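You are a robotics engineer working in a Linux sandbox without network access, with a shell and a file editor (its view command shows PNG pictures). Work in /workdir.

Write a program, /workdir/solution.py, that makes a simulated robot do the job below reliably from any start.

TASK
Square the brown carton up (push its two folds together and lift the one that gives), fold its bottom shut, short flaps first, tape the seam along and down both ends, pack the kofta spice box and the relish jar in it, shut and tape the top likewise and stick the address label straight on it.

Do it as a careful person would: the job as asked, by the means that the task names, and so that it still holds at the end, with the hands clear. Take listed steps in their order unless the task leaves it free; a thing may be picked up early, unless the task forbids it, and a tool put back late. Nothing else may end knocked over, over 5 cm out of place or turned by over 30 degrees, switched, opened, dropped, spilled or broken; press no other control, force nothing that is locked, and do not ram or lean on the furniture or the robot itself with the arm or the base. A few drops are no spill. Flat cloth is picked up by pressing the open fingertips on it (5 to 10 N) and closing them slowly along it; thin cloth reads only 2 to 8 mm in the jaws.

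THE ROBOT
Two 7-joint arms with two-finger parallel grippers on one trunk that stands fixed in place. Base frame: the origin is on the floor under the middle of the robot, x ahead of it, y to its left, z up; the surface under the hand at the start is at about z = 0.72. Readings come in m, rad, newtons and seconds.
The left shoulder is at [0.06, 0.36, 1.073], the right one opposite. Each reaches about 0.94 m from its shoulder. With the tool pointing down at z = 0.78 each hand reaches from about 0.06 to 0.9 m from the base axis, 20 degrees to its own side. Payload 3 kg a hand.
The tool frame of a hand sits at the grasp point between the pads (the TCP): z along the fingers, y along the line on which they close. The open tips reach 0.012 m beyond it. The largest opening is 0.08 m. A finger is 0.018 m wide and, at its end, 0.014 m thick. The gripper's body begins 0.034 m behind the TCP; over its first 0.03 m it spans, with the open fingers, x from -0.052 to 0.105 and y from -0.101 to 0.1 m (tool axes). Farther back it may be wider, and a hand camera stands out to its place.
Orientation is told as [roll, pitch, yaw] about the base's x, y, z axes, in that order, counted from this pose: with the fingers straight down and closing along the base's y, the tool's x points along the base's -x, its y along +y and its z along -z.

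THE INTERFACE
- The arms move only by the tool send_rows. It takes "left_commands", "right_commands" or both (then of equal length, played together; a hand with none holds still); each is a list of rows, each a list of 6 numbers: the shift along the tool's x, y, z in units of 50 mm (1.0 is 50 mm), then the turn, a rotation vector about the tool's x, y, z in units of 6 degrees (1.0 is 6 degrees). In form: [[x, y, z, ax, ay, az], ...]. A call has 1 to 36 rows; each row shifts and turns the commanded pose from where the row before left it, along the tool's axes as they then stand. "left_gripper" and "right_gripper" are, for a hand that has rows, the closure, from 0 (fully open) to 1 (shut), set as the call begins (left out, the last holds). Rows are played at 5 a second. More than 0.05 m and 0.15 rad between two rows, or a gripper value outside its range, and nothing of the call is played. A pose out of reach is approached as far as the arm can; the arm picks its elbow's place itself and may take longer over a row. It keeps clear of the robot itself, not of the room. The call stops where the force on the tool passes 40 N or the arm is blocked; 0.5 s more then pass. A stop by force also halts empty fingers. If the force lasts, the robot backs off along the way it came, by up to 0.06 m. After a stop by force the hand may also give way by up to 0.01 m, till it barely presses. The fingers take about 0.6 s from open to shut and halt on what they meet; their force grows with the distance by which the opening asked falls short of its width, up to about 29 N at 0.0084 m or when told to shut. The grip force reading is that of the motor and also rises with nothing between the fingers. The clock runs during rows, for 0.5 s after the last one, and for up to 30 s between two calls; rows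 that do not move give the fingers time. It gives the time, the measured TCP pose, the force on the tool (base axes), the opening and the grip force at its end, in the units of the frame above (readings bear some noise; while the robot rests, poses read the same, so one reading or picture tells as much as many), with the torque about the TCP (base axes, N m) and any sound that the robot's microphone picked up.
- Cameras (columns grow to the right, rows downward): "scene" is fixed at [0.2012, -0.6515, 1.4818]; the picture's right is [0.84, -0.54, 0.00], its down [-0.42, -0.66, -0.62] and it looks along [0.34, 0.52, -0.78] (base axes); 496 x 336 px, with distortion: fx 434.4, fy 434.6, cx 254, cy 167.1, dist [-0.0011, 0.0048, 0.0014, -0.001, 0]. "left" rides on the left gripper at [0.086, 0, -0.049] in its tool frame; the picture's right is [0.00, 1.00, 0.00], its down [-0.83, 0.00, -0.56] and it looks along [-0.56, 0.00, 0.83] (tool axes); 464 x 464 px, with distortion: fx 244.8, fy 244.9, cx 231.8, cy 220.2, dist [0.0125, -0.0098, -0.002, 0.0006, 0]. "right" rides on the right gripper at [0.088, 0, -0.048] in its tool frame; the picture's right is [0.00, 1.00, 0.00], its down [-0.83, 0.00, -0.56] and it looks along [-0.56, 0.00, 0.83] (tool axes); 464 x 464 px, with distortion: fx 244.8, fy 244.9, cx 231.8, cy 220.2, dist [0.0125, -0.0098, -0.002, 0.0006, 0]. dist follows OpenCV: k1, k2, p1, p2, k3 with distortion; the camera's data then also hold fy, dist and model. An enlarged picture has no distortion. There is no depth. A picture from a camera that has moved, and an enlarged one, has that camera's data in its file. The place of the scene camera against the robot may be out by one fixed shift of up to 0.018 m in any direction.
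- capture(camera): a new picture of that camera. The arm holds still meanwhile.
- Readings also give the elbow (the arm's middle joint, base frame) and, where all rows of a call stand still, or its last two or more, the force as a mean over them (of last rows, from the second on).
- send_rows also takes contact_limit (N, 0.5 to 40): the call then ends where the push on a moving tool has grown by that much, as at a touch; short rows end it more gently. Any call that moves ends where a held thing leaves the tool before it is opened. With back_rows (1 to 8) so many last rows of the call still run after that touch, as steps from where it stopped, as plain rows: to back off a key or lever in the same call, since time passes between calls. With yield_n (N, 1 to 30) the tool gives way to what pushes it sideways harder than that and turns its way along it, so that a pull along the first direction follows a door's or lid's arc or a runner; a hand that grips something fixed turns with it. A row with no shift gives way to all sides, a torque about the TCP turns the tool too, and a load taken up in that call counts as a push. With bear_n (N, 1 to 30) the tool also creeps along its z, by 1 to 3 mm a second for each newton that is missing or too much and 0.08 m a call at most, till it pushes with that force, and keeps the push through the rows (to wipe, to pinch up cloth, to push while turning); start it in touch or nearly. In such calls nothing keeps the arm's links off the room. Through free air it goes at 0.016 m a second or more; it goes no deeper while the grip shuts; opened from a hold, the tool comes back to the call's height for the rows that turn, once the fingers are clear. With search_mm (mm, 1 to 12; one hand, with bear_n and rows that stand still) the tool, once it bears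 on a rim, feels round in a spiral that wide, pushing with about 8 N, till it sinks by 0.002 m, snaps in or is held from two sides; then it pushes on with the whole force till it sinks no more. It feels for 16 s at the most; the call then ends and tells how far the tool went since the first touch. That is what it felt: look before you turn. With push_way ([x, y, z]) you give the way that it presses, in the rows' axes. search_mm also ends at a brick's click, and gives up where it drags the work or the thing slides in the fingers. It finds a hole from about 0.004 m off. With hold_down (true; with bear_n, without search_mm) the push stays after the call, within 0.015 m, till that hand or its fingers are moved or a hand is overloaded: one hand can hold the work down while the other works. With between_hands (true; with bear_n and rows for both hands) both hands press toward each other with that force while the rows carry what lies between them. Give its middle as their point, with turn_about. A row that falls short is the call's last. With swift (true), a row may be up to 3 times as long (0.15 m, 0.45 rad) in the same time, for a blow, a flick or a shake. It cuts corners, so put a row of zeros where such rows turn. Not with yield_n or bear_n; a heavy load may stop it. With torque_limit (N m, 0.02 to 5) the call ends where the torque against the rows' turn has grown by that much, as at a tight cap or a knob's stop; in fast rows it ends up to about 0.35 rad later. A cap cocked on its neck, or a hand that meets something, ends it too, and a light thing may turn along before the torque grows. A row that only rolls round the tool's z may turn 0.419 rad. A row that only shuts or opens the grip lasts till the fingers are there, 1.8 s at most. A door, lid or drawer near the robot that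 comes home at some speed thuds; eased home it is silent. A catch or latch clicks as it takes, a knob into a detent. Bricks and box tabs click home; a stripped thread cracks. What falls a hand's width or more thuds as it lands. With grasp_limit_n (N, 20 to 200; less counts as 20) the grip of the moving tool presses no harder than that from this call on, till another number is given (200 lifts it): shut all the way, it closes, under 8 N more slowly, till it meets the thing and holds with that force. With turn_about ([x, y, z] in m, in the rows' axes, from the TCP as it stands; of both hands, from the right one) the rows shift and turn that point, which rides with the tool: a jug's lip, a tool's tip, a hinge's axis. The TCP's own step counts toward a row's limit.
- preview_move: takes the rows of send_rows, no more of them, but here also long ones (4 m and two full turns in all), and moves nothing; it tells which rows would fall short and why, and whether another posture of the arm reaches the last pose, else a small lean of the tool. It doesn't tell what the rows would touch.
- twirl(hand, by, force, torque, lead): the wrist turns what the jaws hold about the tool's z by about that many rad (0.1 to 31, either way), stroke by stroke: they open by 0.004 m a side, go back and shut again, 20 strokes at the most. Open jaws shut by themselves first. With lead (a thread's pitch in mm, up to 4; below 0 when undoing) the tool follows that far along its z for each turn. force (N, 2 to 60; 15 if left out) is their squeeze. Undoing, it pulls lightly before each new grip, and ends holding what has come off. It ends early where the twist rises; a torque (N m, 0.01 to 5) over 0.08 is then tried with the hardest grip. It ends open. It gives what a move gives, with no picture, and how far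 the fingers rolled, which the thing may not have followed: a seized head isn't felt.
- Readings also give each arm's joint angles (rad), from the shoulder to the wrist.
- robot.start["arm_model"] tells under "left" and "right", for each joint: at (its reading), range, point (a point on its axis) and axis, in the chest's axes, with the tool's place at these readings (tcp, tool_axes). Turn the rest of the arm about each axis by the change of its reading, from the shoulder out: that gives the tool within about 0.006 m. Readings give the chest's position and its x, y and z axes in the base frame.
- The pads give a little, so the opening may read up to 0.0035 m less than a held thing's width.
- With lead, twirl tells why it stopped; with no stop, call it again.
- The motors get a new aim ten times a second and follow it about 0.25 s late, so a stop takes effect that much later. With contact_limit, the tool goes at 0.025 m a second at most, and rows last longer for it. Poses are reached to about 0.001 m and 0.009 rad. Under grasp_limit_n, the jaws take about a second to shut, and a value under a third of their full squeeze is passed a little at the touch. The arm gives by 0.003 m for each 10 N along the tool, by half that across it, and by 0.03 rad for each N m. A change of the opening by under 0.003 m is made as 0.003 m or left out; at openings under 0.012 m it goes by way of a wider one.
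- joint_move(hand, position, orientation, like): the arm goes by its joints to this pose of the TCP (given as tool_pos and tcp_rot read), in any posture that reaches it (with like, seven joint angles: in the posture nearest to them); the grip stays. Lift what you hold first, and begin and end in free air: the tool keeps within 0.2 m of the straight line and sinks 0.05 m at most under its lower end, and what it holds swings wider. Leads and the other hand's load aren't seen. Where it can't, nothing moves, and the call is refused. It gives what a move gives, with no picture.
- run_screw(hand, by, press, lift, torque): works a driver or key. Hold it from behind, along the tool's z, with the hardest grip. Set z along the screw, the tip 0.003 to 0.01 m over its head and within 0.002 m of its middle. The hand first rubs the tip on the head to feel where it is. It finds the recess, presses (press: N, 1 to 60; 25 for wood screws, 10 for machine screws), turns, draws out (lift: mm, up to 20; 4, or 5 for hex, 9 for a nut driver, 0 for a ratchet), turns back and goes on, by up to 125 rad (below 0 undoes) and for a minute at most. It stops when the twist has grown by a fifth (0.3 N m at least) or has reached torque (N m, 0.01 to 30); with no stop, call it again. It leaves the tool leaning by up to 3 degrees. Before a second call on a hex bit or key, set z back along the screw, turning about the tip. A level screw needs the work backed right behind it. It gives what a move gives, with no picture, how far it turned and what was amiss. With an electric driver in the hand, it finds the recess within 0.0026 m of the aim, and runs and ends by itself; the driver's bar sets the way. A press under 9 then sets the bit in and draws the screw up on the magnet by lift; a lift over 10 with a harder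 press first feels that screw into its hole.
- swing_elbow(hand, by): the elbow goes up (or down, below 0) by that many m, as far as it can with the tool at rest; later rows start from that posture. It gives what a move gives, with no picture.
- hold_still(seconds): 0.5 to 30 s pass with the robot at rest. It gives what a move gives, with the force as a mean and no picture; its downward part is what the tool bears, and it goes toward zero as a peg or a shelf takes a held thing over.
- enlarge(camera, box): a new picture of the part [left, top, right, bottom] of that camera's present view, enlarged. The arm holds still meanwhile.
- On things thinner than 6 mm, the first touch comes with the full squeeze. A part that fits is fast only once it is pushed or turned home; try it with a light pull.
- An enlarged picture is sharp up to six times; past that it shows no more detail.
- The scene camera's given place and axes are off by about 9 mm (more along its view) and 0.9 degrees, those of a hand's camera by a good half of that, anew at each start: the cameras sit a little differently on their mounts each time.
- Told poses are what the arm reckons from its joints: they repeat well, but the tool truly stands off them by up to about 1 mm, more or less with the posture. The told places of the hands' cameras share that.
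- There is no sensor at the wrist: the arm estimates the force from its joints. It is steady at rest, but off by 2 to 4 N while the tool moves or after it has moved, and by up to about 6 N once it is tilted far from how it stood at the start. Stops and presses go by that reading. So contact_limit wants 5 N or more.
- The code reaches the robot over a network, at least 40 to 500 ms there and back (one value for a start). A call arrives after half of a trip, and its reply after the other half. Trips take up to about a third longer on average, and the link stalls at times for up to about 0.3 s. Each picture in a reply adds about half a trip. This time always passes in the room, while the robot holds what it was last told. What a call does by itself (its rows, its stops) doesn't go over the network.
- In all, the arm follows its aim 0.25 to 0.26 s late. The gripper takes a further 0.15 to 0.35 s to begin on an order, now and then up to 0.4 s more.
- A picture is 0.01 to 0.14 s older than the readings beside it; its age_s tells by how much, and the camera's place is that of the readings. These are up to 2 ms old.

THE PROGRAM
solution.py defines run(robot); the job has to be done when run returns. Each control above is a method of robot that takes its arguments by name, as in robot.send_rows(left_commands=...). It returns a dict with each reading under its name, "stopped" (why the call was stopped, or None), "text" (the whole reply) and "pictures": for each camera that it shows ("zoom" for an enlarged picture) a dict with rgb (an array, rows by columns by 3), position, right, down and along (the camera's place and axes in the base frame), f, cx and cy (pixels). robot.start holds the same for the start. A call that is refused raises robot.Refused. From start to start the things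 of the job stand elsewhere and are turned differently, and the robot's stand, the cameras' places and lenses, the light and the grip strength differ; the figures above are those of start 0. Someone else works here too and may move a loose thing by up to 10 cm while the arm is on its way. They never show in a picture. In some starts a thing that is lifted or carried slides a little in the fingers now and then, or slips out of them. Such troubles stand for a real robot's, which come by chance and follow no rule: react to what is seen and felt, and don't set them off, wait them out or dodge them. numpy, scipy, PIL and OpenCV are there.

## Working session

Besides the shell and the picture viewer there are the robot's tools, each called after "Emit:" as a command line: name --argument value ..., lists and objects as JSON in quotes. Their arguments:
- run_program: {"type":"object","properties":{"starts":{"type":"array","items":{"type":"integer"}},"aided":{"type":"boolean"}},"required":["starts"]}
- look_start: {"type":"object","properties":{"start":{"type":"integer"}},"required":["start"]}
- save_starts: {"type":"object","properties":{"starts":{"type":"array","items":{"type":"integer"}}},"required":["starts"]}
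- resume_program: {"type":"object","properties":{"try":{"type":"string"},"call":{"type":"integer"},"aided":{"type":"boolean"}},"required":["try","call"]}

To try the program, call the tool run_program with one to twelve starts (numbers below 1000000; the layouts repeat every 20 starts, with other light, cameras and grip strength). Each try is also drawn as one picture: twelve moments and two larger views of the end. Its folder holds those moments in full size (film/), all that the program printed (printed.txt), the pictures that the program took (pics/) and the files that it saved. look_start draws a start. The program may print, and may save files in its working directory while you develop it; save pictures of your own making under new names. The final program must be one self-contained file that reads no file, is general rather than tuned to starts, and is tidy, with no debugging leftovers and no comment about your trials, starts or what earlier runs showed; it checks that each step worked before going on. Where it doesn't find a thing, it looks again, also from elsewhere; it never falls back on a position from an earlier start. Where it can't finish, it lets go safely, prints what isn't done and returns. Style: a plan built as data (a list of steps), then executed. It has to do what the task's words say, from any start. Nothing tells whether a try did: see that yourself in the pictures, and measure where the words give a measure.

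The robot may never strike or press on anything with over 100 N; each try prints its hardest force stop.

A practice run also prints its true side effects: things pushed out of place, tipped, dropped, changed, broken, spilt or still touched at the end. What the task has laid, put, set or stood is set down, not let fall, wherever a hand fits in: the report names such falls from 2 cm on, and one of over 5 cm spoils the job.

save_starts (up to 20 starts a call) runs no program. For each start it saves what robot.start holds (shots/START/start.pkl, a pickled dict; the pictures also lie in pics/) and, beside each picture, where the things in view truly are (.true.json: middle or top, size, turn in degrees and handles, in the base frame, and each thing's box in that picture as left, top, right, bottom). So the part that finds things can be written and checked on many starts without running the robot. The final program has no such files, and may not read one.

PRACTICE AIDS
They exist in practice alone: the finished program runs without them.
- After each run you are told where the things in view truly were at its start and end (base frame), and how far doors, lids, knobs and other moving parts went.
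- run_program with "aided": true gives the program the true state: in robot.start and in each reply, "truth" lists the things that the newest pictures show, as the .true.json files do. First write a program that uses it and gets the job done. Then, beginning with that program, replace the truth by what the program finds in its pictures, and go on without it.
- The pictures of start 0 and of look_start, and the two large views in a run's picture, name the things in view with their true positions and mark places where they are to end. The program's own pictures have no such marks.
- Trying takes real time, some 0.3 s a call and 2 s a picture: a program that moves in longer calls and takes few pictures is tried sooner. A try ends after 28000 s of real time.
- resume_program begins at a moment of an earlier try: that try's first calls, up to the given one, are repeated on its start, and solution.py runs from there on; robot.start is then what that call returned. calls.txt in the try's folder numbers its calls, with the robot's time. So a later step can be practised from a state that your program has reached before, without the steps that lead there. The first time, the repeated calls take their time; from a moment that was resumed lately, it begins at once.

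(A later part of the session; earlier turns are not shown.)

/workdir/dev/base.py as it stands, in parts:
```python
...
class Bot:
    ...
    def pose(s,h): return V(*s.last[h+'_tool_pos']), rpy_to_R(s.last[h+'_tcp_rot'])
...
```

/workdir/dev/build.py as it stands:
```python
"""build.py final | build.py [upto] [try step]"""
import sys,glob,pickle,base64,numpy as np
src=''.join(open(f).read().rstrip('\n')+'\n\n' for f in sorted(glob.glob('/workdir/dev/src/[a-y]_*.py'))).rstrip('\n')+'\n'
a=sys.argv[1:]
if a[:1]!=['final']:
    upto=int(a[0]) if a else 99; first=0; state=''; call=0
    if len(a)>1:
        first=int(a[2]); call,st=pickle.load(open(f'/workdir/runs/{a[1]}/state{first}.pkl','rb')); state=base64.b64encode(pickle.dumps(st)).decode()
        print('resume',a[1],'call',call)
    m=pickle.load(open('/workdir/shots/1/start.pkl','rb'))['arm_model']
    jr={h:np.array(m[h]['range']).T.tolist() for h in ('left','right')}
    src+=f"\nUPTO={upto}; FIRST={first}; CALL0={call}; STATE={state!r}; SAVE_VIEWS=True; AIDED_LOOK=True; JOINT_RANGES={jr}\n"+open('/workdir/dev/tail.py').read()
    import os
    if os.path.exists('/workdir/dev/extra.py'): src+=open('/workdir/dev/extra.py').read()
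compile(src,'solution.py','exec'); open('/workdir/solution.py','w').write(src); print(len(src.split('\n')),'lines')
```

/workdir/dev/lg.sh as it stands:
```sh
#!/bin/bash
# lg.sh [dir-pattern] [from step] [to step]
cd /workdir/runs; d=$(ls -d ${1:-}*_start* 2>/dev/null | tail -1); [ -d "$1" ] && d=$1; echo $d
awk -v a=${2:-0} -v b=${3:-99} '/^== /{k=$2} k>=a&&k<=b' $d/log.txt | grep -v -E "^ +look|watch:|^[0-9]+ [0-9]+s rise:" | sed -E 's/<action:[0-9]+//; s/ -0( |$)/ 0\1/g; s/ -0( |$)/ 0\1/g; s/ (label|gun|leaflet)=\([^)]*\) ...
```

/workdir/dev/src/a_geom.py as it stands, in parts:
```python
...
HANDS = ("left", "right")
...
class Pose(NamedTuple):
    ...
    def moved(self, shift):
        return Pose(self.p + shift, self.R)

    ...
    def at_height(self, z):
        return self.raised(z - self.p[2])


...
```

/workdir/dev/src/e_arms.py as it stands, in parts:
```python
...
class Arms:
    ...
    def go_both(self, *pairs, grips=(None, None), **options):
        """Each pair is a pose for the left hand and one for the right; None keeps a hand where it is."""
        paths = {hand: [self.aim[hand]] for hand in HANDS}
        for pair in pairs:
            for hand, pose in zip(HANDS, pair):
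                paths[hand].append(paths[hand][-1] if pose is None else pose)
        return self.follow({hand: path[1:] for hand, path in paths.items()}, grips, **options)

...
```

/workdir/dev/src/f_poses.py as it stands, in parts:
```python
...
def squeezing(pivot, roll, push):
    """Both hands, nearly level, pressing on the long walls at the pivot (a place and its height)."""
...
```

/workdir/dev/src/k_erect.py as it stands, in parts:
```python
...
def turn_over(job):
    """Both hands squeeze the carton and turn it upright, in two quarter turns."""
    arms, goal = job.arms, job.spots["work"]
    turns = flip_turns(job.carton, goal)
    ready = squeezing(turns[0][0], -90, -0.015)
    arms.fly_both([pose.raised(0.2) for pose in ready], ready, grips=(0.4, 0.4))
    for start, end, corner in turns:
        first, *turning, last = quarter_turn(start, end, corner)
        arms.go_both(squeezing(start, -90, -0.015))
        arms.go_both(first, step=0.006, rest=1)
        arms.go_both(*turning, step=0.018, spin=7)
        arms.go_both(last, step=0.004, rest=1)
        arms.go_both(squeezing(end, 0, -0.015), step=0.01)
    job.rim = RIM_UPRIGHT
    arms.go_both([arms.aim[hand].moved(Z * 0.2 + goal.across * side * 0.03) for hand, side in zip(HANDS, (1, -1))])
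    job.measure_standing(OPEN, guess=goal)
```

Emit:
resume_program --try "070_start1" --call 43 --aided true

```text
start 1: the program ran to its end; ended at 376 s after 124 calls; force stops 0; side effects: none; picture: runs/071_start1/film.png
truly, at the start (base frame, m): brown carton middle [0.55, -0.175, 0.722], turned -90.0 degrees; kofta spice box middle [0.508, 0.16, 0.74], turned 68.0 degrees; brown carton inside top [0.505, -0.175, 0.798], turned -90.0 degrees; relish jar middle [0.414, 0.169, 0.752], turned 52.0 degrees; address label middle [0.645, 0.08, 0.795], turned -90.0 degrees; brown carton back wall middle [0.55, -0.325, 0.731], turned to 178.0 degrees (shut 90.0, open 0.0); brown carton left wall middle [0.55, -0.14, 0.728], turned to 2.0 degrees (shut 90.0, open 0.0); brown carton back top flap middle [0.639, -0.325, 0.731], turned to 0.0 degrees (shut 90.0, open 0.0); brown carton front top flap middle [0.639, -0.175, 0.722], turned to 0.0 degrees (shut 90.0, open 0.0); brown carton left top flap middle [0.635, -0.14, 0.728], turned to 0.0 degrees (shut 90.0, open 0.0); brown carton back bottom flap middle [0.461, -0.325, 0.731], turned to 0.0 degrees (shut 90.0, open 0.0); brown carton front bottom flap middle [0.461, -0.175, 0.722], turned to 0.0 degrees (shut 90.0, open 0.0); label feeder middle [0.671, 0.08, 0.757], turned -90.0 degrees; brown carton left bottom flap middle [0.465, -0.14, 0.728], turned to 0.0 degrees (shut 90.0, open 0.0); brown carton right bottom flap middle [0.465, -0.36, 0.724], turned to -0.0 degrees (shut 90.0, open 0.0); leaflet middle [0.899, -0.25, 0.853], turned -90.0 degrees
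truly, at the end (base frame, m): brown carton middle [0.485, -0.106, 0.772], turned 25.0 degrees; kofta spice box middle [0.508, 0.16, 0.74], turned 68.0 degrees; brown carton inside top [0.517, -0.176, 0.728], turned 25.0 degrees; relish jar middle [0.429, 0.244, 0.752], turned 52.0 degrees; address label middle [0.645, 0.08, 0.795], turned -90.0 degrees; brown carton back top flap middle [0.554, -0.243, 0.861], turned to 1.3 degrees (shut 90.0, open 0.0); brown carton front top flap middle [0.485, -0.106, 0.861], turned to -0.1 degrees (shut 90.0, open 0.0); brown carton left top flap middle [0.418, -0.222, 0.857], turned to 0.1 degrees (shut 90.0, open 0.0); brown carton right top flap middle [0.622, -0.128, 0.857], turned to -0.0 degrees (shut 90.0, open 0.0); brown carton back wall middle [0.555, -0.243, 0.772], turned to 92.5 degrees (shut 90.0, open 0.0); brown carton left wall middle [0.418, -0.222, 0.772], turned to 87.5 degrees (shut 90.0, open 0.0); brown carton right wall middle [0.622, -0.129, 0.772], turned to 87.5 degrees (shut 90.0, open 0.0); brown carton back bottom flap middle [0.539, -0.209, 0.722], turned to 90.2 degrees (shut 90.0, open 0.0); brown carton front bottom flap middle [0.501, -0.141, 0.722], turned to 90.2 degrees (shut 90.0, open 0.0); brown carton left bottom flap middle [0.452, -0.204, 0.726], turned to 89.9 degrees (shut 90.0, open 0.0); brown carton right bottom flap middle [0.588, -0.146, 0.726], turned to 89.9 degrees (shut 90.0, open 0.0)
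truly, parts that move: brown carton back wall turns from 90 (shut) to 0 (open) degrees: 178 at the start, 45 to 178 on the way, 92.5 at the end; brown carton left wall turns from 90 (shut) to 0 (open) degrees: 2 at the start, 2 to 135 on the way, 87.5 at the end; brown carton back top flap turns from 90 (shut) to 0 (open) degrees: 0 at the start, 0 to 3.8 on the way, 1.3 at the end; brown carton front top flap turns from 90 (shut) to 0 (open) degrees: 0 at the start, -1.1 to 2 on the way, -0.1 at the end; brown carton left top flap turns from 90 (shut) to 0 (open) degrees: 0 at the start, -0.1 to 0.1 on the way, 0.1 at the end; brown carton back bottom flap turns from 90 (shut) to 0 (open) degrees: 0 at the start, -13.1 to 90.5 on the way, 90.2 at the end; brown carton front bottom flap turns from 90 (shut) to 0 (open) degrees: 0 at the start, -2.2 to 90.3 on the way, 90.2 at the end; brown carton left bottom flap turns from 90 (shut) to 0 (open) degrees: 0 at the start, 0 to 114.9 on the way, 89.9 at the end
Stopped: left hand out of reach, approached as far as the arm can: row 12 (row 12: joint 5, 6 at its end (1 is at the shoulder); short by 0.002 m and
```

```bash
/workdir/dev/lg.sh
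```

```text
071_start1
== 3 square the carton up (call 43)
45 96s square_up:1211 |L 493 -2 774 F 0 -1 0 w56.1 |R 493 -408 780 F -1 0 1 w56.1 | c 492 -131 722 y-90 t0 w2 b 0 0 0 0 t 0 ? 0 0 
46 98s square_up:1212 |L 493 -2 734 F 0 -1 0 w56.1 |R 493 -408 740 F 0 -1 2 w56.1 | c 492 -131 722 y-90 t0 w2 b 0 0 0 0 t 0 ? 0 0 
47 101s square_up:1214 |L 495 -10 734 F -3 29 8 w56.3 |R 493 -399 741 F 0 -32 0 w56.3 | c 494 -129 722 y-90 t0 w2 b 0 0 0 0 t 0 ? 0 0 
48 109s square_up:1215 |L 496 -52 741 F 1 13 6 w56.1 |R 493 -335 885 F -1 -11 7 w56.1 | c 495 -207 722 y-91 t0 w87 b 0 0 0 0 t 0 ? 0 0 
49 110s square_up:1216 |R 494 -333 885 F 0 -10 16 w56.1 | c 495 -208 722 y-91 t0 w88 b 0 0 0 0 t 0 ? 0 0 
50 112s square_up:1218 |L 494 -32 737 F -1 -1 -1 w56.1 | c 495 -208 722 y-91 t0 w89 b 0 0 0 0 t 0 ? 0 0 
51 114s square_up:1219 |L 493 19 1037 F 0 0 -2 w56.1 | c 495 -208 722 y-91 t0 w89 b 0 0 0 0 t 0 ? 0 0 
52 119s square_up:1220 |R 495 -207 843 F -1 -8 12 w56.1 | c 494 -194 722 y-90 t0 w135 b 0 0 0 0 t 0 ? 0 0 
53 122s square_up:1221 |R 493 -320 886 F -1 1 2 w56.1 | c 493 -197 722 y-90 t0 w88 b 0 0 0 0 t 0 ? 0 0 
54 123s square_up:1222 |R 493 -342 966 F 0 0 0 w56.1 | c 493 -197 722 y-90 t0 w79 b 0 0 0 0 t 0 ? 0 0 
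   cpu 1s  carton=(0.492,-0.197,-90)[0,-1,-0] jar=(0.429,0.240,0)[0,-4] box=(0.507,0.158,68)[-2,0,0] | c 493 -197 722 y-90 t0 w79 b 0 0 0 0 t 0 0 0 0
== 4 stand it bottom up (call 59)
60 131s stand_up:1233 |L 342 -227 872 F 1 0 -1 w39.9 |R 450 -520 1080 F 1 0 0 w80.0 | c 493 -197 722 y-90 t0 w79 b 0 0 0 0 t 0 0 0 0 
61 133s stand_up:1234 |L 381 -227 872 F 0 -1 0 w39.9 | c 493 -197 722 y-90 t0 w79 b 0 0 0 0 t 0 0 0 0 
62 135s stand_up:1235 |L 381 -227 889 F 1 -2 1 w13.7 | c 494 -196 722 y-91 t0 w78 b 0 0 0 -13 t 0 0 0 0 
63 139s stand_up:1240 |L 470 -227 1022 F 0 1 -1 w3.4 | c 327 -177 899 y-90 t87 w71 b 0 0 0 -2 t 0 0 1 0 
64 142s stand_up:1241 |L 598 -139 1002 F 0 0 -2 w3.4 | c 455 -91 879 y-90 t87 w71 b 0 0 0 -2 t 0 0 1 0 
65 142s set_down:1122<stand_up:1242 |L 597 -139 982 F 0 0 -1 w3.4 | c 454 -90 858 y-90 t87 w71 b 0 0 0 -2 t 0 0 1 0 
66 144s set_down:1123<stand_up:1242 |L 598 -140 963 F 0 0 5 w3.4 | c 452 -91 846 y-90 t90 w71 b 0 0 0 0 t 0 0 1 0 
67 147s set_down:1124<stand_up:1242 |L 597 -140 963 F 0 0 1 w32.3 | c 452 -91 846 y-90 t90 w71 b 0 0 0 0 t 0 0 1 0 
   cpu 1s  carton=(0.526,-0.112,-90)[-3,1,0] jar=(0.429,0.240,0)[0,-4] box=(0.507,0.158,68)[-2,0,0] | c 452 -91 846 y-90 t90 w71 b 0 0 0 0 t 0 0 1 0
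== 5 fold the bottom's short flaps (call 72)
73 155s fold_short_flaps_together:1257 |L 525 46 952 F -2 0 -1 w0.0 |R 526 -269 953 F 0 0 4 w0.0 | c 452 -91 846 y-90 t90 w71 b 0 0 0 0 t 0 0 1 0 
74 162s fold_short_flaps_together:1259 |L 525 -25 896 F 0 -3 5 w0.0 |R 526 -199 896 F 0 1 10 w0.0 | c 451 -112 846 y-89 t90 w89 b 115 115 0 0 t 0 0 1 0 
75 165s fold_short_flaps_together:1260 |L 527 -20 939 F -2 0 0 w0.0 |R 527 -203 940 F -1 0 2 w0.0 | c 441 -112 846 y-87 t90 w87 b 60 63 0 0 t 0 0 1 0 
76 166s fold_short_flaps_together:1261 |L 526 30 989 F -1 0 -1 w0.0 |R 527 -253 990 F -1 0 2 w0.0 | c 441 -112 846 y-87 t90 w87 b 60 63 0 0 t 0 0 1 0 
   cpu 0s  carton=(0.518,-0.112,-87)[0,-0,0] jar=(0.429,0.240,0)[0,-4] box=(0.507,0.158,68)[-2,0,0] | c 441 -112 846 y-87 t90 w87 b 60 63 0 0 t 0 0 1 0
== 6 turn it for taping (call 81)
82 174s turn_to_work:1269 |L 441 -116 1032 F 0 0 0 w31.7 |R 450 -520 1080 F 0 1 0 w80.0 | c 441 -112 846 y-87 t90 w87 b 60 63 0 0 t 0 0 1 0 
83 176s turn_to_work:1270 |L 441 -116 962 F 0 1 -1 w31.7 | c 441 -112 846 y-87 t90 w87 b 60 63 0 0 t 0 0 1 0 
84 178s turn_to_work:1271 |L 441 -116 962 F 1 0 0 w3.2 | c 441 -112 846 y-87 t90 w87 b 60 63 0 0 t 0 0 1 0 
85 180s turn_to_work:1275 |L 442 -116 992 F 0 1 -3 w3.2 | c 439 -112 877 y-86 t92 w87 b 60 63 -2 0 t 0 0 1 0 
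86 184s turn_to_work:1276 |L 488 -105 993 F 0 0 -3 w3.2 | c 490 -101 877 y-155 t93 w87 b 60 63 -2 0 t 0 0 1 0 
87 184s set_down:1122<turn_to_work:1277 |L 488 -105 981 F 1 1 -2 w3.2 | c 490 -101 866 y-155 t93 w87 b 60 63 -2 0 t 0 0 1 0 
88 186s set_down:1123<turn_to_work:1277 |L 489 -105 962 F 0 1 4 w3.2 | c 492 -103 846 y-155 t90 w87 b 60 63 0 0 t 0 0 1 0 
89 189s set_down:1124<turn_to_work:1277 |L 489 -105 962 F 0 0 0 w32.1 | c 491 -103 846 y-155 t90 w87 b 60 63 0 0 t 0 0 1 0 
   cpu 0s  carton=(0.520,-0.175,25)[-0,-1,0] jar=(0.429,0.240,0)[0,-4] box=(0.507,0.158,68)[-2,0,0] | c 491 -103 846 y-155 t90 w87 b 60 63 0 0 t 0 0 1 0
== 7 fold the bottom's long flaps (call 94)
95 198s fold_long_flaps:1320 |L 506 -145 960 F 0 1 0 w80.0 |R 589 -316 1066 F -1 -1 3 w0.0 | c 491 -103 846 y-155 t90 w87 b 60 63 0 0 t 0 0 1 0 
96 201s fold_long_flaps:1322 |L 507 -146 903 F 0 0 4 w80.0 | c 497 -100 846 y-155 t90 w87 b 95 96 -1 0 t 0 0 1 0 
97 204s fold_by_edge:1308<fold_long_flaps:1323 |R 560 -254 991 F 0 -1 3 w0.0 | c 497 -101 846 y-155 t90 w87 b 95 96 -1 0 t 0 0 1 1 
98 206s fold_by_edge:1309<fold_long_flaps:1323 |R 558 -250 984 F -1 -2 8 w0.0 | c 497 -100 846 y-155 t90 w87 b 95 96 -1 0 t 0 0 1 1 
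99 210s fold_by_edge:1310<fold_long_flaps:1323 |R 532 -194 949 F 1 -2 11 w0.0 | c 497 -100 846 y-155 t90 w87 b 95 96 -1 58 t 0 0 1 0 
100 213s fold_by_edge:1311<fold_long_flaps:1323 |R 536 -204 914 F -2 5 10 w0.0 | c 498 -103 846 y-155 t90 w87 b 95 96 -1 90 t 0 0 -1 2 
101 215s fold_long_flaps:1324 |L 507 -145 1031 F 0 0 -1 w80.0 | c 499 -104 846 y-155 t90 w87 b 90 90 -1 90 t 0 0 -1 4 
102 218s fold_by_edge:1308<fold_long_flaps:1325 |L 483 -96 992 F 0 1 -1 w0.0 | c 499 -104 846 y-155 t90 w87 b 90 90 -1 90 t 0 0 -1 4 
103 220s fold_by_edge:1309<fold_long_flaps:1325 |L 485 -100 983 F 0 0 2 w0.0 | c 499 -104 846 y-155 t90 w87 b 90 90 0 90 t 0 0 -1 4 
104 224s fold_by_edge:1310<fold_long_flaps:1325 |L 511 -157 950 F -2 1 6 w0.0 | c 499 -105 846 y-155 t90 w87 b 90 90 55 90 t 0 0 0 4 
105 227s fold_by_edge:1311<fold_long_flaps:1325 |L 506 -145 916 F 1 -5 6 w0.0 | c 498 -102 846 y-155 t90 w87 b 90 90 87 90 t 0 0 2 2 
106 229s fold_long_flaps:1326 |L 497 -125 1003 F 0 -2 -2 w0.0 |R 545 -225 1001 F 0 1 1 w0.0 | c 498 -105 846 y-155 t90 w88 b 88 89 44 52 t 0 0 1 2 
   cpu 1s  carton=(0.527,-0.176,25)[-1,-0,0] jar=(0.429,0.240,0)[0,-4] box=(0.507,0.158,68)[-2,0,0] | c 498 -105 846 y-155 t90 w88 b 88 89 44 52 t 0 0 1 2
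== 8 tape the bottom (call 111)
112 236s tape_seam:1350 |R 451 -520 1078 F 0 0 1 w80.0 | c 498 -105 846 y-155 t90 w88 b 88 89 44 52 t 0 0 1 2 
113 241s hold_seam:1333<tape_seam:1351 |L 450 -213 958 F 1 1 0 w80.0 | c 498 -105 846 y-155 t90 w88 b 88 89 44 52 t 0 0 1 2 
114 244s hold_seam:1334<tape_seam:1351 |L 451 -214 912 F 2 0 14 w78.3 | c 498 -105 846 y-155 t90 w88 b 90 90 89 88 t 0 0 1 1 
115 247s take:1100<tape_seam:1352 |R 487 -627 885 F 0 -1 2 w56.1 | c 498 -105 846 y-155 t90 w88 b 90 90 90 89 t 0 0 1 1 
117 250s take:1106<tape_seam:1352 |R 486 -628 806 F -1 0 2 w56.1 | c 498 -105 846 y-155 t90 w88 b 90 90 90 89 t 0 0 2 1 
118 253s take:1107<tape_seam:1352 |R 487 -628 745 F -1 -1 1 w56.1 | c 498 -105 846 y-155 t90 w88 b 90 90 90 89 t 0 0 2 1 
119 256s take:1110<tape_seam:1352 |R 487 -628 746 F 0 -2 2 w22.1 | c 498 -105 846 y-155 t90 w88 b 90 90 90 89 t 0 0 2 1 
120 257s take:1114<tape_seam:1352 |R 486 -628 775 F 0 -1 -5 w21.8 | c 498 -105 846 y-155 t90 w88 b 90 90 90 90 t 0 0 2 1 
123 267s tape_seam:1355 |R 690 -96 1108 F -1 -1 1 w21.8 | c 498 -105 846 y-155 t90 w88 b 90 90 90 90 t 0 0 1 1 
125 269s roll:1348<tape_seam:1358 |R 687 -98 1008 F -1 1 3 w21.8 | c 498 -105 846 y-155 t90 w87 b 90 90 90 90 t 0 0 1 2 
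126 271s roll:1348<tape_seam:1359 |R 667 -108 1008 F 5 2 2 w22.5 | c 498 -105 846 y-155 t90 w87 b 90 90 90 90 t 0 0 1 2 
127 274s roll:1348<tape_seam:1360 |R 666 -108 1063 F 2 2 -1 w22.5 | c 497 -105 847 y-155 t90 w87 b 90 90 90 90 t 0 0 1 1 heard: rip, rip
128 278s roll:1348<tape_seam:1361 |R 638 -121 1092 F 1 1 0 w22.1 | c 498 -105 846 y-155 t90 w87 b 90 90 90 90 t 0 0 1 1 
129 280s roll:1348<tape_seam:1362 |R 637 -121 1086 F -1 1 9 w22.1 | c 498 -105 846 y-155 t90 w87 b 90 90 90 90 t 0 0 1 1 heard: rip
130 281s tape_seam:1363 |L 451 -212 983 F 1 0 -2 w80.0 | c 498 -105 846 y-155 t90 w87 b 90 90 90 90 t 0 0 2 1 
131 285s tape_seam:1364 |L 417 60 1066 F -1 0 -1 w80.0 | c 498 -105 846 y-155 t90 w87 b 90 90 90 90 t 0 0 2 1 
132 291s roll:1348<tape_seam:1365 |R 531 -171 1061 F 1 2 9 w22.1 | c 498 -104 846 y-155 t90 w87 b 90 90 90 90 t 0 0 2 1 
133 297s roll:1348<tape_seam:1366 |R 355 -254 1046 F 0 1 9 w22.3 | c 498 -105 846 y-155 t90 w87 b 90 90 90 90 t 0 0 2 1 heard: rip, rip, rip, rip, rip
134 301s hold_seam:1333<tape_seam:1367 |L 572 -155 958 F 0 1 0 w80.0 | c 498 -105 846 y-155 t90 w87 b 90 90 90 90 t 0 0 2 1 
135 304s hold_seam:1334<tape_seam:1367 |L 573 -156 911 F 0 2 14 w79.8 | c 498 -105 846 y-155 t90 w87 b 90 90 90 90 t 0 0 1 2 
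136 308s roll:1348<tape_seam:1368 |R 303 -278 1020 F -1 0 2 w22.1 | c 498 -106 846 y-155 t90 w87 b 90 90 90 90 t 0 0 1 2 heard: rip
137 310s roll:1348<tape_seam:1369 |R 312 -273 1020 F -8 -2 2 w22.5 | c 498 -106 846 y-155 t90 w87 b 90 90 90 90 t 0 0 1 2 heard: rip
138 314s roll:1348<tape_seam:1370 |R 313 -273 970 F -6 -2 5 w22.5 | c 498 -106 846 y-155 t90 w87 b 90 90 90 90 t 0 0 1 2 heard: rip
139 316s roll:1348<tape_seam:1372 |R 352 -255 1002 F -13 -4 7 w22.7 | c 499 -106 846 y-154 t90 w87 b 90 90 90 90 t 0 0 1 2 heard: snap
140 319s roll:1348<tape_seam:1373 |R 318 -271 1099 F -3 0 0 w22.1 | c 499 -106 846 y-154 t90 w87 b 90 90 90 90 t 0 0 1 2 
142 320s tape_seam:1375 |L 572 -154 983 F 0 0 0 w80.0 | c 499 -105 846 y-154 t90 w87 b 90 90 90 90 t 0 0 1 1 
143 324s tape_seam:1376 |L 417 60 1066 F 0 0 -1 w80.0 | c 499 -105 846 y-154 t90 w87 b 90 90 90 90 t 0 0 1 1 
144 326s tape_seam:1377 |R 427 -386 1099 F -1 1 1 w22.1 | c 499 -105 846 y-154 t90 w87 b 90 90 90 90 t 0 0 1 1 
145 331s tape_seam:1378 |R 488 -627 978 F 0 0 -4 w21.8 | c 499 -105 846 y-154 t90 w87 b 90 90 90 90 t 0 0 1 1 
146 334s set_down:1122<tape_seam:1379 |R 488 -628 764 F 0 0 -3 w22.1 | c 499 -105 846 y-154 t90 w87 b 90 90 90 90 t 0 0 1 1 
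147 336s set_down:1123<tape_seam:1379 |R 488 -628 746 F 0 -1 -1 w22.1 | c 499 -105 846 y-154 t90 w87 b 90 90 90 90 t 0 0 1 1  STOP stopped in row 1 (right hand): the force on the tool changed by as much as was 
148 338s set_down:1124<tape_seam:1379 |R 488 -627 746 F -1 -2 2 w56.1 | c 499 -105 846 y-154 t90 w87 b 90 90 90 90 t 0 0 1 1 
   cpu 1s  carton=(0.528,-0.177,26)[-2,-1,-0] jar=(0.429,0.240,0)[0,-4] box=(0.507,0.158,68)[-2,0,0] | c 499 -105 846 y-154 t90 w87 b 90 90 90 90 t 0 0 1 1
== 9 turn it upright (call 153)
154 349s turn_over:1286 |L 451 -97 849 F -1 -2 0 w48.1 |R 541 -288 849 F -1 1 5 w48.1 | c 499 -105 846 y-154 t90 w87 b 90 90 90 90 t 0 0 1 1 
155 350s turn_over:1289 |L 451 -97 849 F -2 -2 0 w48.1 |R 541 -288 849 F -1 1 5 w48.1 | c 499 -105 846 y-154 t90 w87 b 90 90 90 90 t 0 0 1 1 
156 352s turn_over:1290 |L 458 -110 848 F -9 14 3 w47.7 |R 535 -276 849 F 5 -15 5 w47.9 | c 500 -107 846 y-155 t90 w87 b 90 90 90 90 t 0 0 0 1 
157 356s turn_over:1291 |L 542 -77 878 F -5 13 0 w47.9 |R 579 -257 880 F 3 -16 5 w48.1 | c 543 -93 836 y94 t89 w87 b 90 90 90 90 t 0 0 0 1 
158 357s turn_over:1292 |L 542 -80 872 F -3 11 10 w48.1 |R 580 -259 871 F 4 -16 12 w48.1 | c 543 -94 833 y-79 t91 w88 b 90 90 90 90 t 0 0 0 1 
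159 359s turn_over:1293 |L 538 -63 870 F -1 -1 -1 w48.1 |R 581 -269 869 F -1 1 6 w48.1 | c 541 -90 834 y-78 t93 w87 b 90 90 90 90 t 0 0 0 1 
160 362s turn_over:1289 |L 502 -71 853 F -1 -2 -1 w48.1 |R 542 -278 852 F 0 2 4 w48.1 | c 541 -90 834 y-78 t93 w87 b 90 90 90 90 t 0 0 0 1 
161 363s turn_over:1290 |L 506 -84 852 F -6 17 4 w47.0 |R 540 -265 854 F 1 -15 6 w48.7 | c 543 -91 834 y-78 t92 w88 b 90 90 90 90 t 0 0 0 1 
162 367s turn_over:1291 |L 498 -86 816 F -10 12 0 w48.5 |R 578 -251 818 F 10 -15 6 w48.5 | c 486 -108 779 y24 t89 w88 b 90 90 90 90 t 0 0 0 1 
163 369s turn_over:1292 |L 498 -86 809 F -11 12 7 w48.7 |R 578 -251 810 F 8 -15 10 w48.5 | c 486 -108 772 y24 t90 w88 b 90 90 90 90 t 0 0 0 1 
164 370s turn_over:1293 |L 493 -72 808 F -1 -2 -1 w48.1 |R 583 -261 807 F -2 1 4 w48.1 | c 485 -106 772 y25 t90 w88 b 90 90 90 90 t 0 0 0 1 
165 372s turn_over:1295 |L 481 -43 1008 F 0 -1 -1 w48.1 j5:0.16 |R 597 -288 1008 F 0 0 4 w48.1 | c 485 -106 772 y25 t90 w88 b 90 90 90 90 t 0 0 0 1 
!! TROUBLE Trouble('left hand out of reach, approached as far as the arm can: row 12 (row 12: joint 5, 6 at its end (1 is at the shoulder); short by 0.002 m and 0.07 rad)') 667
   cpu 0s  carton=(0.528,-0.177,26)[6,-6,1] jar=(0.429,0.240,0)[0,-4] box=(0.507,0.158,68)[-2,0,0] | c 485 -106 772 y25 t90 w88 b 90 90 90 90 t 0 0 0 1
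```

```bash
cd /workdir/dev && python - <<'E'
s=open('src/k_erect.py').read()
s=s.replace('''    arms.go_both([arms.aim[hand].moved(Z * 0.2 + goal.across * side * 0.03) for hand, side in zip(HANDS, (1, -1))])
''','''    arms.go_both(*[[pose.at_height(1.05) for pose in squeezing(end, roll, -0.045)] for roll in (0, -30, -60, -90)])
''')
open('src/k_erect.py','w').write(s)
E
(timeout 500 python dry.py kin 1 2 3 2>&1 | cut -c1-1000) & (timeout 500 python dry.py kin 4 5 6 2>&1 | cut -c1-1000); wait; grep -n "def jm" -A6 base.py
```

```text
Traceback (most recent call last):
  File "/workdir/dev/dry.py", line 62, in <module>
    KIN=sys.argv[1]=='kin'; L=layouts(); ims=[]
                              ~~~~~~~^^
  File "/workdir/dev/lays.py", line 15, in layouts
    for n,v in pickle.load(open(f,'rb'))[1]['places'].items():
               ~~~~~~~~~~~^^^^^^^^^^^^^^
EOFError: Ran out of input
Traceback (most recent call last):
  File "/workdir/dev/dry.py", line 62, in <module>
    KIN=sys.argv[1]=='kin'; L=layouts(); ims=[]
                              ~~~~~~~^^
  File "/workdir/dev/lays.py", line 15, in layouts
    for n,v in pickle.load(open(f,'rb'))[1]['places'].items():
               ~~~~~~~~~~~^^^^^^^^^^^^^^
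EOFError: Ran out of input
106:def jm(b,h,p,R,like=None):
107-    kw={} if like is None else {'like':[float(v) for v in like]}
108-    o=b.note(b.r.joint_move(hand=h,position=[float(v) for v in p],orientation=[float(v) for v in R_to_rpy(R)],**kw)); b.cmd[h]=b.pose(h); return o
109-def hand(a,tilt):
110-    t=np.radians(tilt); return frame(-Z*np.cos(t)+a*np.sin(t),x=-a)
111-def tcp(corner,R): return corner-R@V(-0.009,0,0.012)
112-def fl(b,tag=''):
```

```bash
cd /workdir/dev && rm ../runs/069_start1/state1.pkl; (timeout 500 python dry.py kin 1 2 3 2>&1 | cut -c1-1000) & (timeout 500 python dry.py kin 4 5 6 2>&1 | cut -c1-1000); wait
```

```text
4 slide 95 sq 17 stand [ 0.48 -0.18] work [ 0.48 -0.22 25.  ] room 20 reach 22 moves 2 t=693s cpu 17 7 fold_by_edge:1310 hands 0.005; 7 fold_long_flaps:1324 hands 0.013; 11 take:1107 l-jar -0.011; 11 take:1110 l-jar -0.003; 16 fold_by_edge:1310 hands 0.005; 16 fold_long_flaps:1324 hands 0.013; 18 stick_label:1479 hands 0.011; 18 stick_label:1479 arms 0.180; 18 stick_label:1480 arms 0.176; 18 stick_label:1481 hands 0.007; 18 stick_label:1481 arms 0.177; 18 stick_label:1482 hands 0.008; 18 stick_label:1482 arms 0.177; 18 stick_label:1483 arms 0.171; 18 stick_label:1484 arms 0.129; 18 stick_label:1485 arms 0.135
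5 slide 101 sq 9 stand [ 0.52 -0.1 ] work [ 0.52 -0.1  30.  ] room 20 reach 18 moves 1 t=682s cpu 15 7 fold_by_edge:1310 hands 0.005; 7 fold_long_flaps:1324 hands 0.013; 16 fold_by_edge:1310 hands 0.005; 16 fold_long_flaps:1324 hands 0.013; 18 stick_label:1479 arms 0.162; 18 stick_label:1479 hands 0.011; 18 stick_label:1480 arms 0.158; 18 stick_label:1481 hands 0.007; 18 stick_label:1481 arms 0.163; 18 stick_label:1482 hands 0.008; 18 stick_label:1482 arms 0.163; 18 stick_label:1483 arms 0.155; 18 stick_label:1484 arms 0.133; 18 stick_label:1485 arms 0.147
6 slide 75 sq 16 stand [ 0.58 -0.06] work [ 0.55 -0.16 20.  ] room 20 reach 16 moves 1 t=665s cpu 16 7 fold_by_edge:1310 hands 0.005; 7 fold_long_flaps:1324 hands 0.013; 12 pack:1446 rREACHj4 -0.010; 16 fold_by_edge:1310 hands 0.005; 16 fold_long_flaps:1324 hands 0.013; 18 stick_label:1479 arms 0.179; 18 stick_label:1479 hands 0.011; 18 stick_label:1480 arms 0.176; 18 stick_label:1481 hands 0.007; 18 stick_label:1481 arms 0.180; 18 stick_label:1482 hands 0.008; 18 stick_label:1482 arms 0.181; 18 stick_label:1483 arms 0.174; 18 stick_label:1484 arms 0.153; 18 stick_label:1485 arms 0.169
1 slide 75 sq 16 stand [ 0.52 -0.14] work [ 0.52  -0.175 25.   ] room 32 reach 20 moves 2 t=694s cpu 17 7 fold_by_edge:1310 hands 0.005; 7 fold_long_flaps:1324 hands 0.013; 11 take:1107 l-label -0.001; 11 take:1110 l-label -0.001; 16 fold_by_edge:1310 hands 0.005; 16 fold_long_flaps:1324 hands 0.013; 18 stick_label:1479 arms 0.172; 18 stick_label:1479 hands 0.011; 18 stick_label:1480 arms 0.168; 18 stick_label:1481 hands 0.007; 18 stick_label:1481 arms 0.172; 18 stick_label:1482 hands 0.008; 18 stick_label:1482 arms 0.172; 18 stick_label:1483 arms 0.164; 18 stick_label:1484 arms 0.133; 18 stick_label:1485 arms 0.145
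2 slide 64 sq 13 stand [ 0.48 -0.16] work [ 0.49 -0.16 30.  ] room 25 reach 21 moves 2 t=698s cpu 22 7 fold_by_edge:1310 hands 0.005; 7 fold_long_flaps:1324 hands 0.013; 9 turn_over:1295 lj5 0.073; 16 fold_by_edge:1310 hands 0.005; 16 fold_long_flaps:1324 hands 0.013; 18 stick_label:1461 lj5 0.019; 18 stick_label:1462 lj5 0.034; 18 stick_label:1463 lj5 0.052; 18 stick_label:1464 lj5 0.068; 18 stick_label:1474 lj5 0.024; 18 stick_label:1479 hands 0.011; 18 stick_label:1479 arms 0.188; 18 stick_label:1480 arms 0.184; 18 stick_label:1481 hands 0.007; 18 stick_label:1481 arms 0.185; 18 stick_label:1482 hands 0.008; 18 stick_label:1482 arms 0.186; 18 stick_label:1483 arms 0.182; 18 stick_label:1484 arms 0.144; 18 stick_label:1485 arms 0.148
3 slide 47 sq 12 stand [ 0.5  -0.16] work [ 0.52  -0.175 25.   ] room 21 reach 20 moves 1 t=668s cpu 17 3 square_up:1211 rj4 0.074; 7 fold_by_edge:1310 hands 0.005; 7 fold_long_flaps:1324 hands 0.013; 16 fold_by_edge:1310 hands 0.005; 16 fold_long_flaps:1324 hands 0.013; 18 stick_label:1479 arms 0.169; 18 stick_label:1479 hands 0.011; 18 stick_label:1480 arms 0.165; 18 stick_label:1481 hands 0.007; 18 stick_label:1481 arms 0.168; 18 stick_label:1482 hands 0.008; 18 stick_label:1482 arms 0.168; 18 stick_label:1483 arms 0.160; 18 stick_label:1484 arms 0.127; 18 stick_label:1485 arms 0.139
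```

```bash
cd /workdir/dev && python build.py 99 071_start1 9
```

```text
resume 071_start1 call 153
1641 lines
```

Emit:
resume_program --try "071_start1" --call 153 --aided true

```text
start 1: the program ran to its end; ended at 412 s after 32 calls; force stops 0; side effects: none; picture: runs/072_start1/film.png
truly, at the start (base frame, m): brown carton middle [0.55, -0.175, 0.722], turned -90.0 degrees; kofta spice box middle [0.508, 0.16, 0.74], turned 68.0 degrees; brown carton inside top [0.505, -0.175, 0.798], turned -90.0 degrees; relish jar middle [0.414, 0.169, 0.752], turned 52.0 degrees; address label middle [0.645, 0.08, 0.795], turned -90.0 degrees; brown carton back wall middle [0.55, -0.325, 0.731], turned to 178.0 degrees (shut 90.0, open 0.0); brown carton left wall middle [0.55, -0.14, 0.728], turned to 2.0 degrees (shut 90.0, open 0.0); brown carton back top flap middle [0.639, -0.325, 0.731], turned to 0.0 degrees (shut 90.0, open 0.0); brown carton front top flap middle [0.639, -0.175, 0.722], turned to 0.0 degrees (shut 90.0, open 0.0); brown carton left top flap middle [0.635, -0.14, 0.728], turned to 0.0 degrees (shut 90.0, open 0.0); brown carton back bottom flap middle [0.461, -0.325, 0.731], turned to 0.0 degrees (shut 90.0, open 0.0); brown carton front bottom flap middle [0.461, -0.175, 0.722], turned to 0.0 degrees (shut 90.0, open 0.0); label feeder middle [0.671, 0.08, 0.757], turned -90.0 degrees; brown carton left bottom flap middle [0.465, -0.14, 0.728], turned to 0.0 degrees (shut 90.0, open 0.0); brown carton right bottom flap middle [0.465, -0.36, 0.724], turned to -0.0 degrees (shut 90.0, open 0.0); leaflet middle [0.899, -0.25, 0.853], turned -90.0 degrees
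truly, at the end (base frame, m): brown carton middle [0.485, -0.106, 0.772], turned 25.0 degrees; kofta spice box middle [0.422, 0.12, 0.74], turned 66.0 degrees; brown carton inside top [0.517, -0.176, 0.728], turned 25.0 degrees; relish jar middle [0.429, 0.244, 0.752], turned 52.0 degrees; address label middle [0.645, 0.08, 0.795], turned -90.0 degrees; label feeder middle [0.671, 0.08, 0.757], turned -90.0 degrees; brown carton front top flap middle [0.472, -0.079, 0.847], turned to -50.6 degrees (shut 90.0, open 0.0); brown carton front bottom flap middle [0.5, -0.141, 0.722], turned to 90.2 degrees (shut 90.0, open 0.0); brown carton right wall middle [0.621, -0.128, 0.772], turned to 87.5 degrees (shut 90.0, open 0.0); brown carton right bottom flap middle [0.587, -0.145, 0.726], turned to 89.9 degrees (shut 90.0, open 0.0); brown carton right top flap middle [0.621, -0.128, 0.857], turned to -0.0 degrees (shut 90.0, open 0.0); red tape gun middle [0.516, -0.605, 0.749], turned 10.0 degrees; brown carton back top flap middle [0.567, -0.27, 0.847], turned to -50.8 degrees (shut 90.0, open 0.0); brown carton left top flap middle [0.418, -0.221, 0.857], turned to 0.2 degrees (shut 90.0, open 0.0); brown carton left bottom flap middle [0.452, -0.204, 0.726], turned to 89.9 degrees (shut 90.0, open 0.0); brown carton left wall middle [0.418, -0.221, 0.772], turned to 87.5 degrees (shut 90.0, open 0.0)
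truly, parts that move: brown carton back wall turns from 90 (shut) to 0 (open) degrees: 178 at the start, 45 to 178 on the way, 92.5 at the end; brown carton left wall turns from 90 (shut) to 0 (open) degrees: 2 at the start, 2 to 135 on the way, 87.5 at the end; brown carton back top flap turns from 90 (shut) to 0 (open) degrees: 0 at the start, -100.8 to 3.8 on the way, -50.8 at the end; brown carton front top flap turns from 90 (shut) to 0 (open) degrees: 0 at the start, -100.3 to 2 on the way, -50.6 at the end; brown carton left top flap turns from 90 (shut) to 0 (open) degrees: 0 at the start, -0.1 to 0.2 on the way, 0.2 at the end; brown carton back bottom flap turns from 90 (shut) to 0 (open) degrees: 0 at the start, -13.1 to 90.5 on the way, 90.1 at the end; brown carton front bottom flap turns from 90 (shut) to 0 (open) degrees: 0 at the start, -2.2 to 90.3 on the way, 90.2 at the end; brown carton left bottom flap turns from 90 (shut) to 0 (open) degrees: 0 at the start, 0 to 114.9 on the way, 89.9 at the end
Stopped: the box is not properly between the fingers. Not done: pack the spice box; pack the relish jar; fold the top's far short flap; fold the top's
```

```bash
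/workdir/dev/lg.sh "" 9 | tail -n +12
```

```text
163 370s turn_over:1292 |L 498 -87 810 F -12 12 7 w48.7 |R 579 -251 810 F 7 -15 11 w48.5 | c 486 -108 772 y24 t90 w88 b 90 90 90 90 t 0 0 0 1 
164 372s turn_over:1293 |L 493 -72 808 F 0 -2 0 w48.1 |R 583 -261 807 F 0 2 5 w48.1 | c 485 -106 772 y25 t90 w88 b 90 90 90 90 t 0 0 0 1 
165 376s turn_over:1295 |L 482 -43 1049 F 0 -2 -1 w48.1 |R 596 -288 1048 F -1 1 5 w48.1 | c 485 -106 772 y25 t90 w88 b 90 90 90 90 t 0 0 0 1 
   cpu 1s  carton=(0.519,-0.176,25)[-2,-1,-0] jar=(0.429,0.240,0)[0,-4] box=(0.507,0.158,68)[-2,0,0] | c 485 -106 772 y25 t90 w88 b 90 90 90 90 t 0 0 0 1
== 10 spread the top open (call 169)
170 384s splay_long_flaps:1392 |L 496 -124 957 F 0 1 -1 w0.0 |R 543 -225 957 F -1 -2 3 w0.0 | c 485 -106 772 y25 t90 w88 b 90 90 90 90 t 0 0 0 1 
171 385s splay_long_flaps:1393 |L 496 -124 898 F -1 0 -1 w0.0 |R 543 -226 897 F 0 -1 3 w0.0 | c 485 -106 772 y25 t90 w88 b 90 90 90 90 t 0 0 0 1 
172 391s splay_long_flaps:1394 |L 463 -54 828 F 1 -2 5 w0.0 |R 576 -296 827 F -1 1 6 w0.0 | c 485 -106 772 y25 t90 w88 b 90 90 90 90 t 0 0 -100 -101 
173 392s splay_long_flaps:1395 |L 473 -77 884 F 0 1 -2 w0.0 |R 565 -274 883 F 1 -2 2 w0.0 | c 485 -106 772 y25 t90 w88 b 90 90 90 90 t 0 0 -51 -51 
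   cpu 1s  carton=(0.519,-0.176,25)[-2,-1,-0] jar=(0.429,0.240,0)[0,-4] box=(0.507,0.158,68)[-2,0,0] | c 485 -106 772 y25 t90 w88 b 90 90 90 90 t 0 0 -51 -51
== 11 pack the spice box (call 178)
179 400s pack:1436 |R 452 -519 1080 F -1 2 2 w79.8 | c 485 -106 772 y25 t90 w88 b 90 90 90 90 t 0 0 -51 -51 
180 403s take:1100<relocate:1138 |L 512 172 895 F 0 1 -1 w79.4 | c 485 -106 772 y25 t90 w88 b 90 90 90 90 t 0 0 -51 -51 
182 406s take:1106<relocate:1138 |L 512 171 815 F -1 0 0 w79.4 | c 485 -106 772 y25 t90 w88 b 90 90 90 90 t 0 0 -51 -51 
183 409s take:1107<relocate:1138 |L 512 172 755 F 1 0 0 w79.4 | c 485 -106 772 y25 t90 w88 b 90 90 90 90 t 0 0 -51 -51 
184 412s take:1110<relocate:1138 |L 512 172 755 F 1 0 0 w0.0 | c 485 -106 772 y25 t90 w88 b 90 90 90 90 t 0 0 -51 -51 
!! TROUBLE Trouble('the box is not properly between the fingers') 1112
   cpu 1s  carton=(0.519,-0.176,25)[-2,-1,-0] jar=(0.429,0.240,0)[0,-4] box=(0.507,0.159,68)[68,-64,2] | c 485 -106 772 y25 t90 w88 b 90 90 90 90 t 0 0 -51 -51
```

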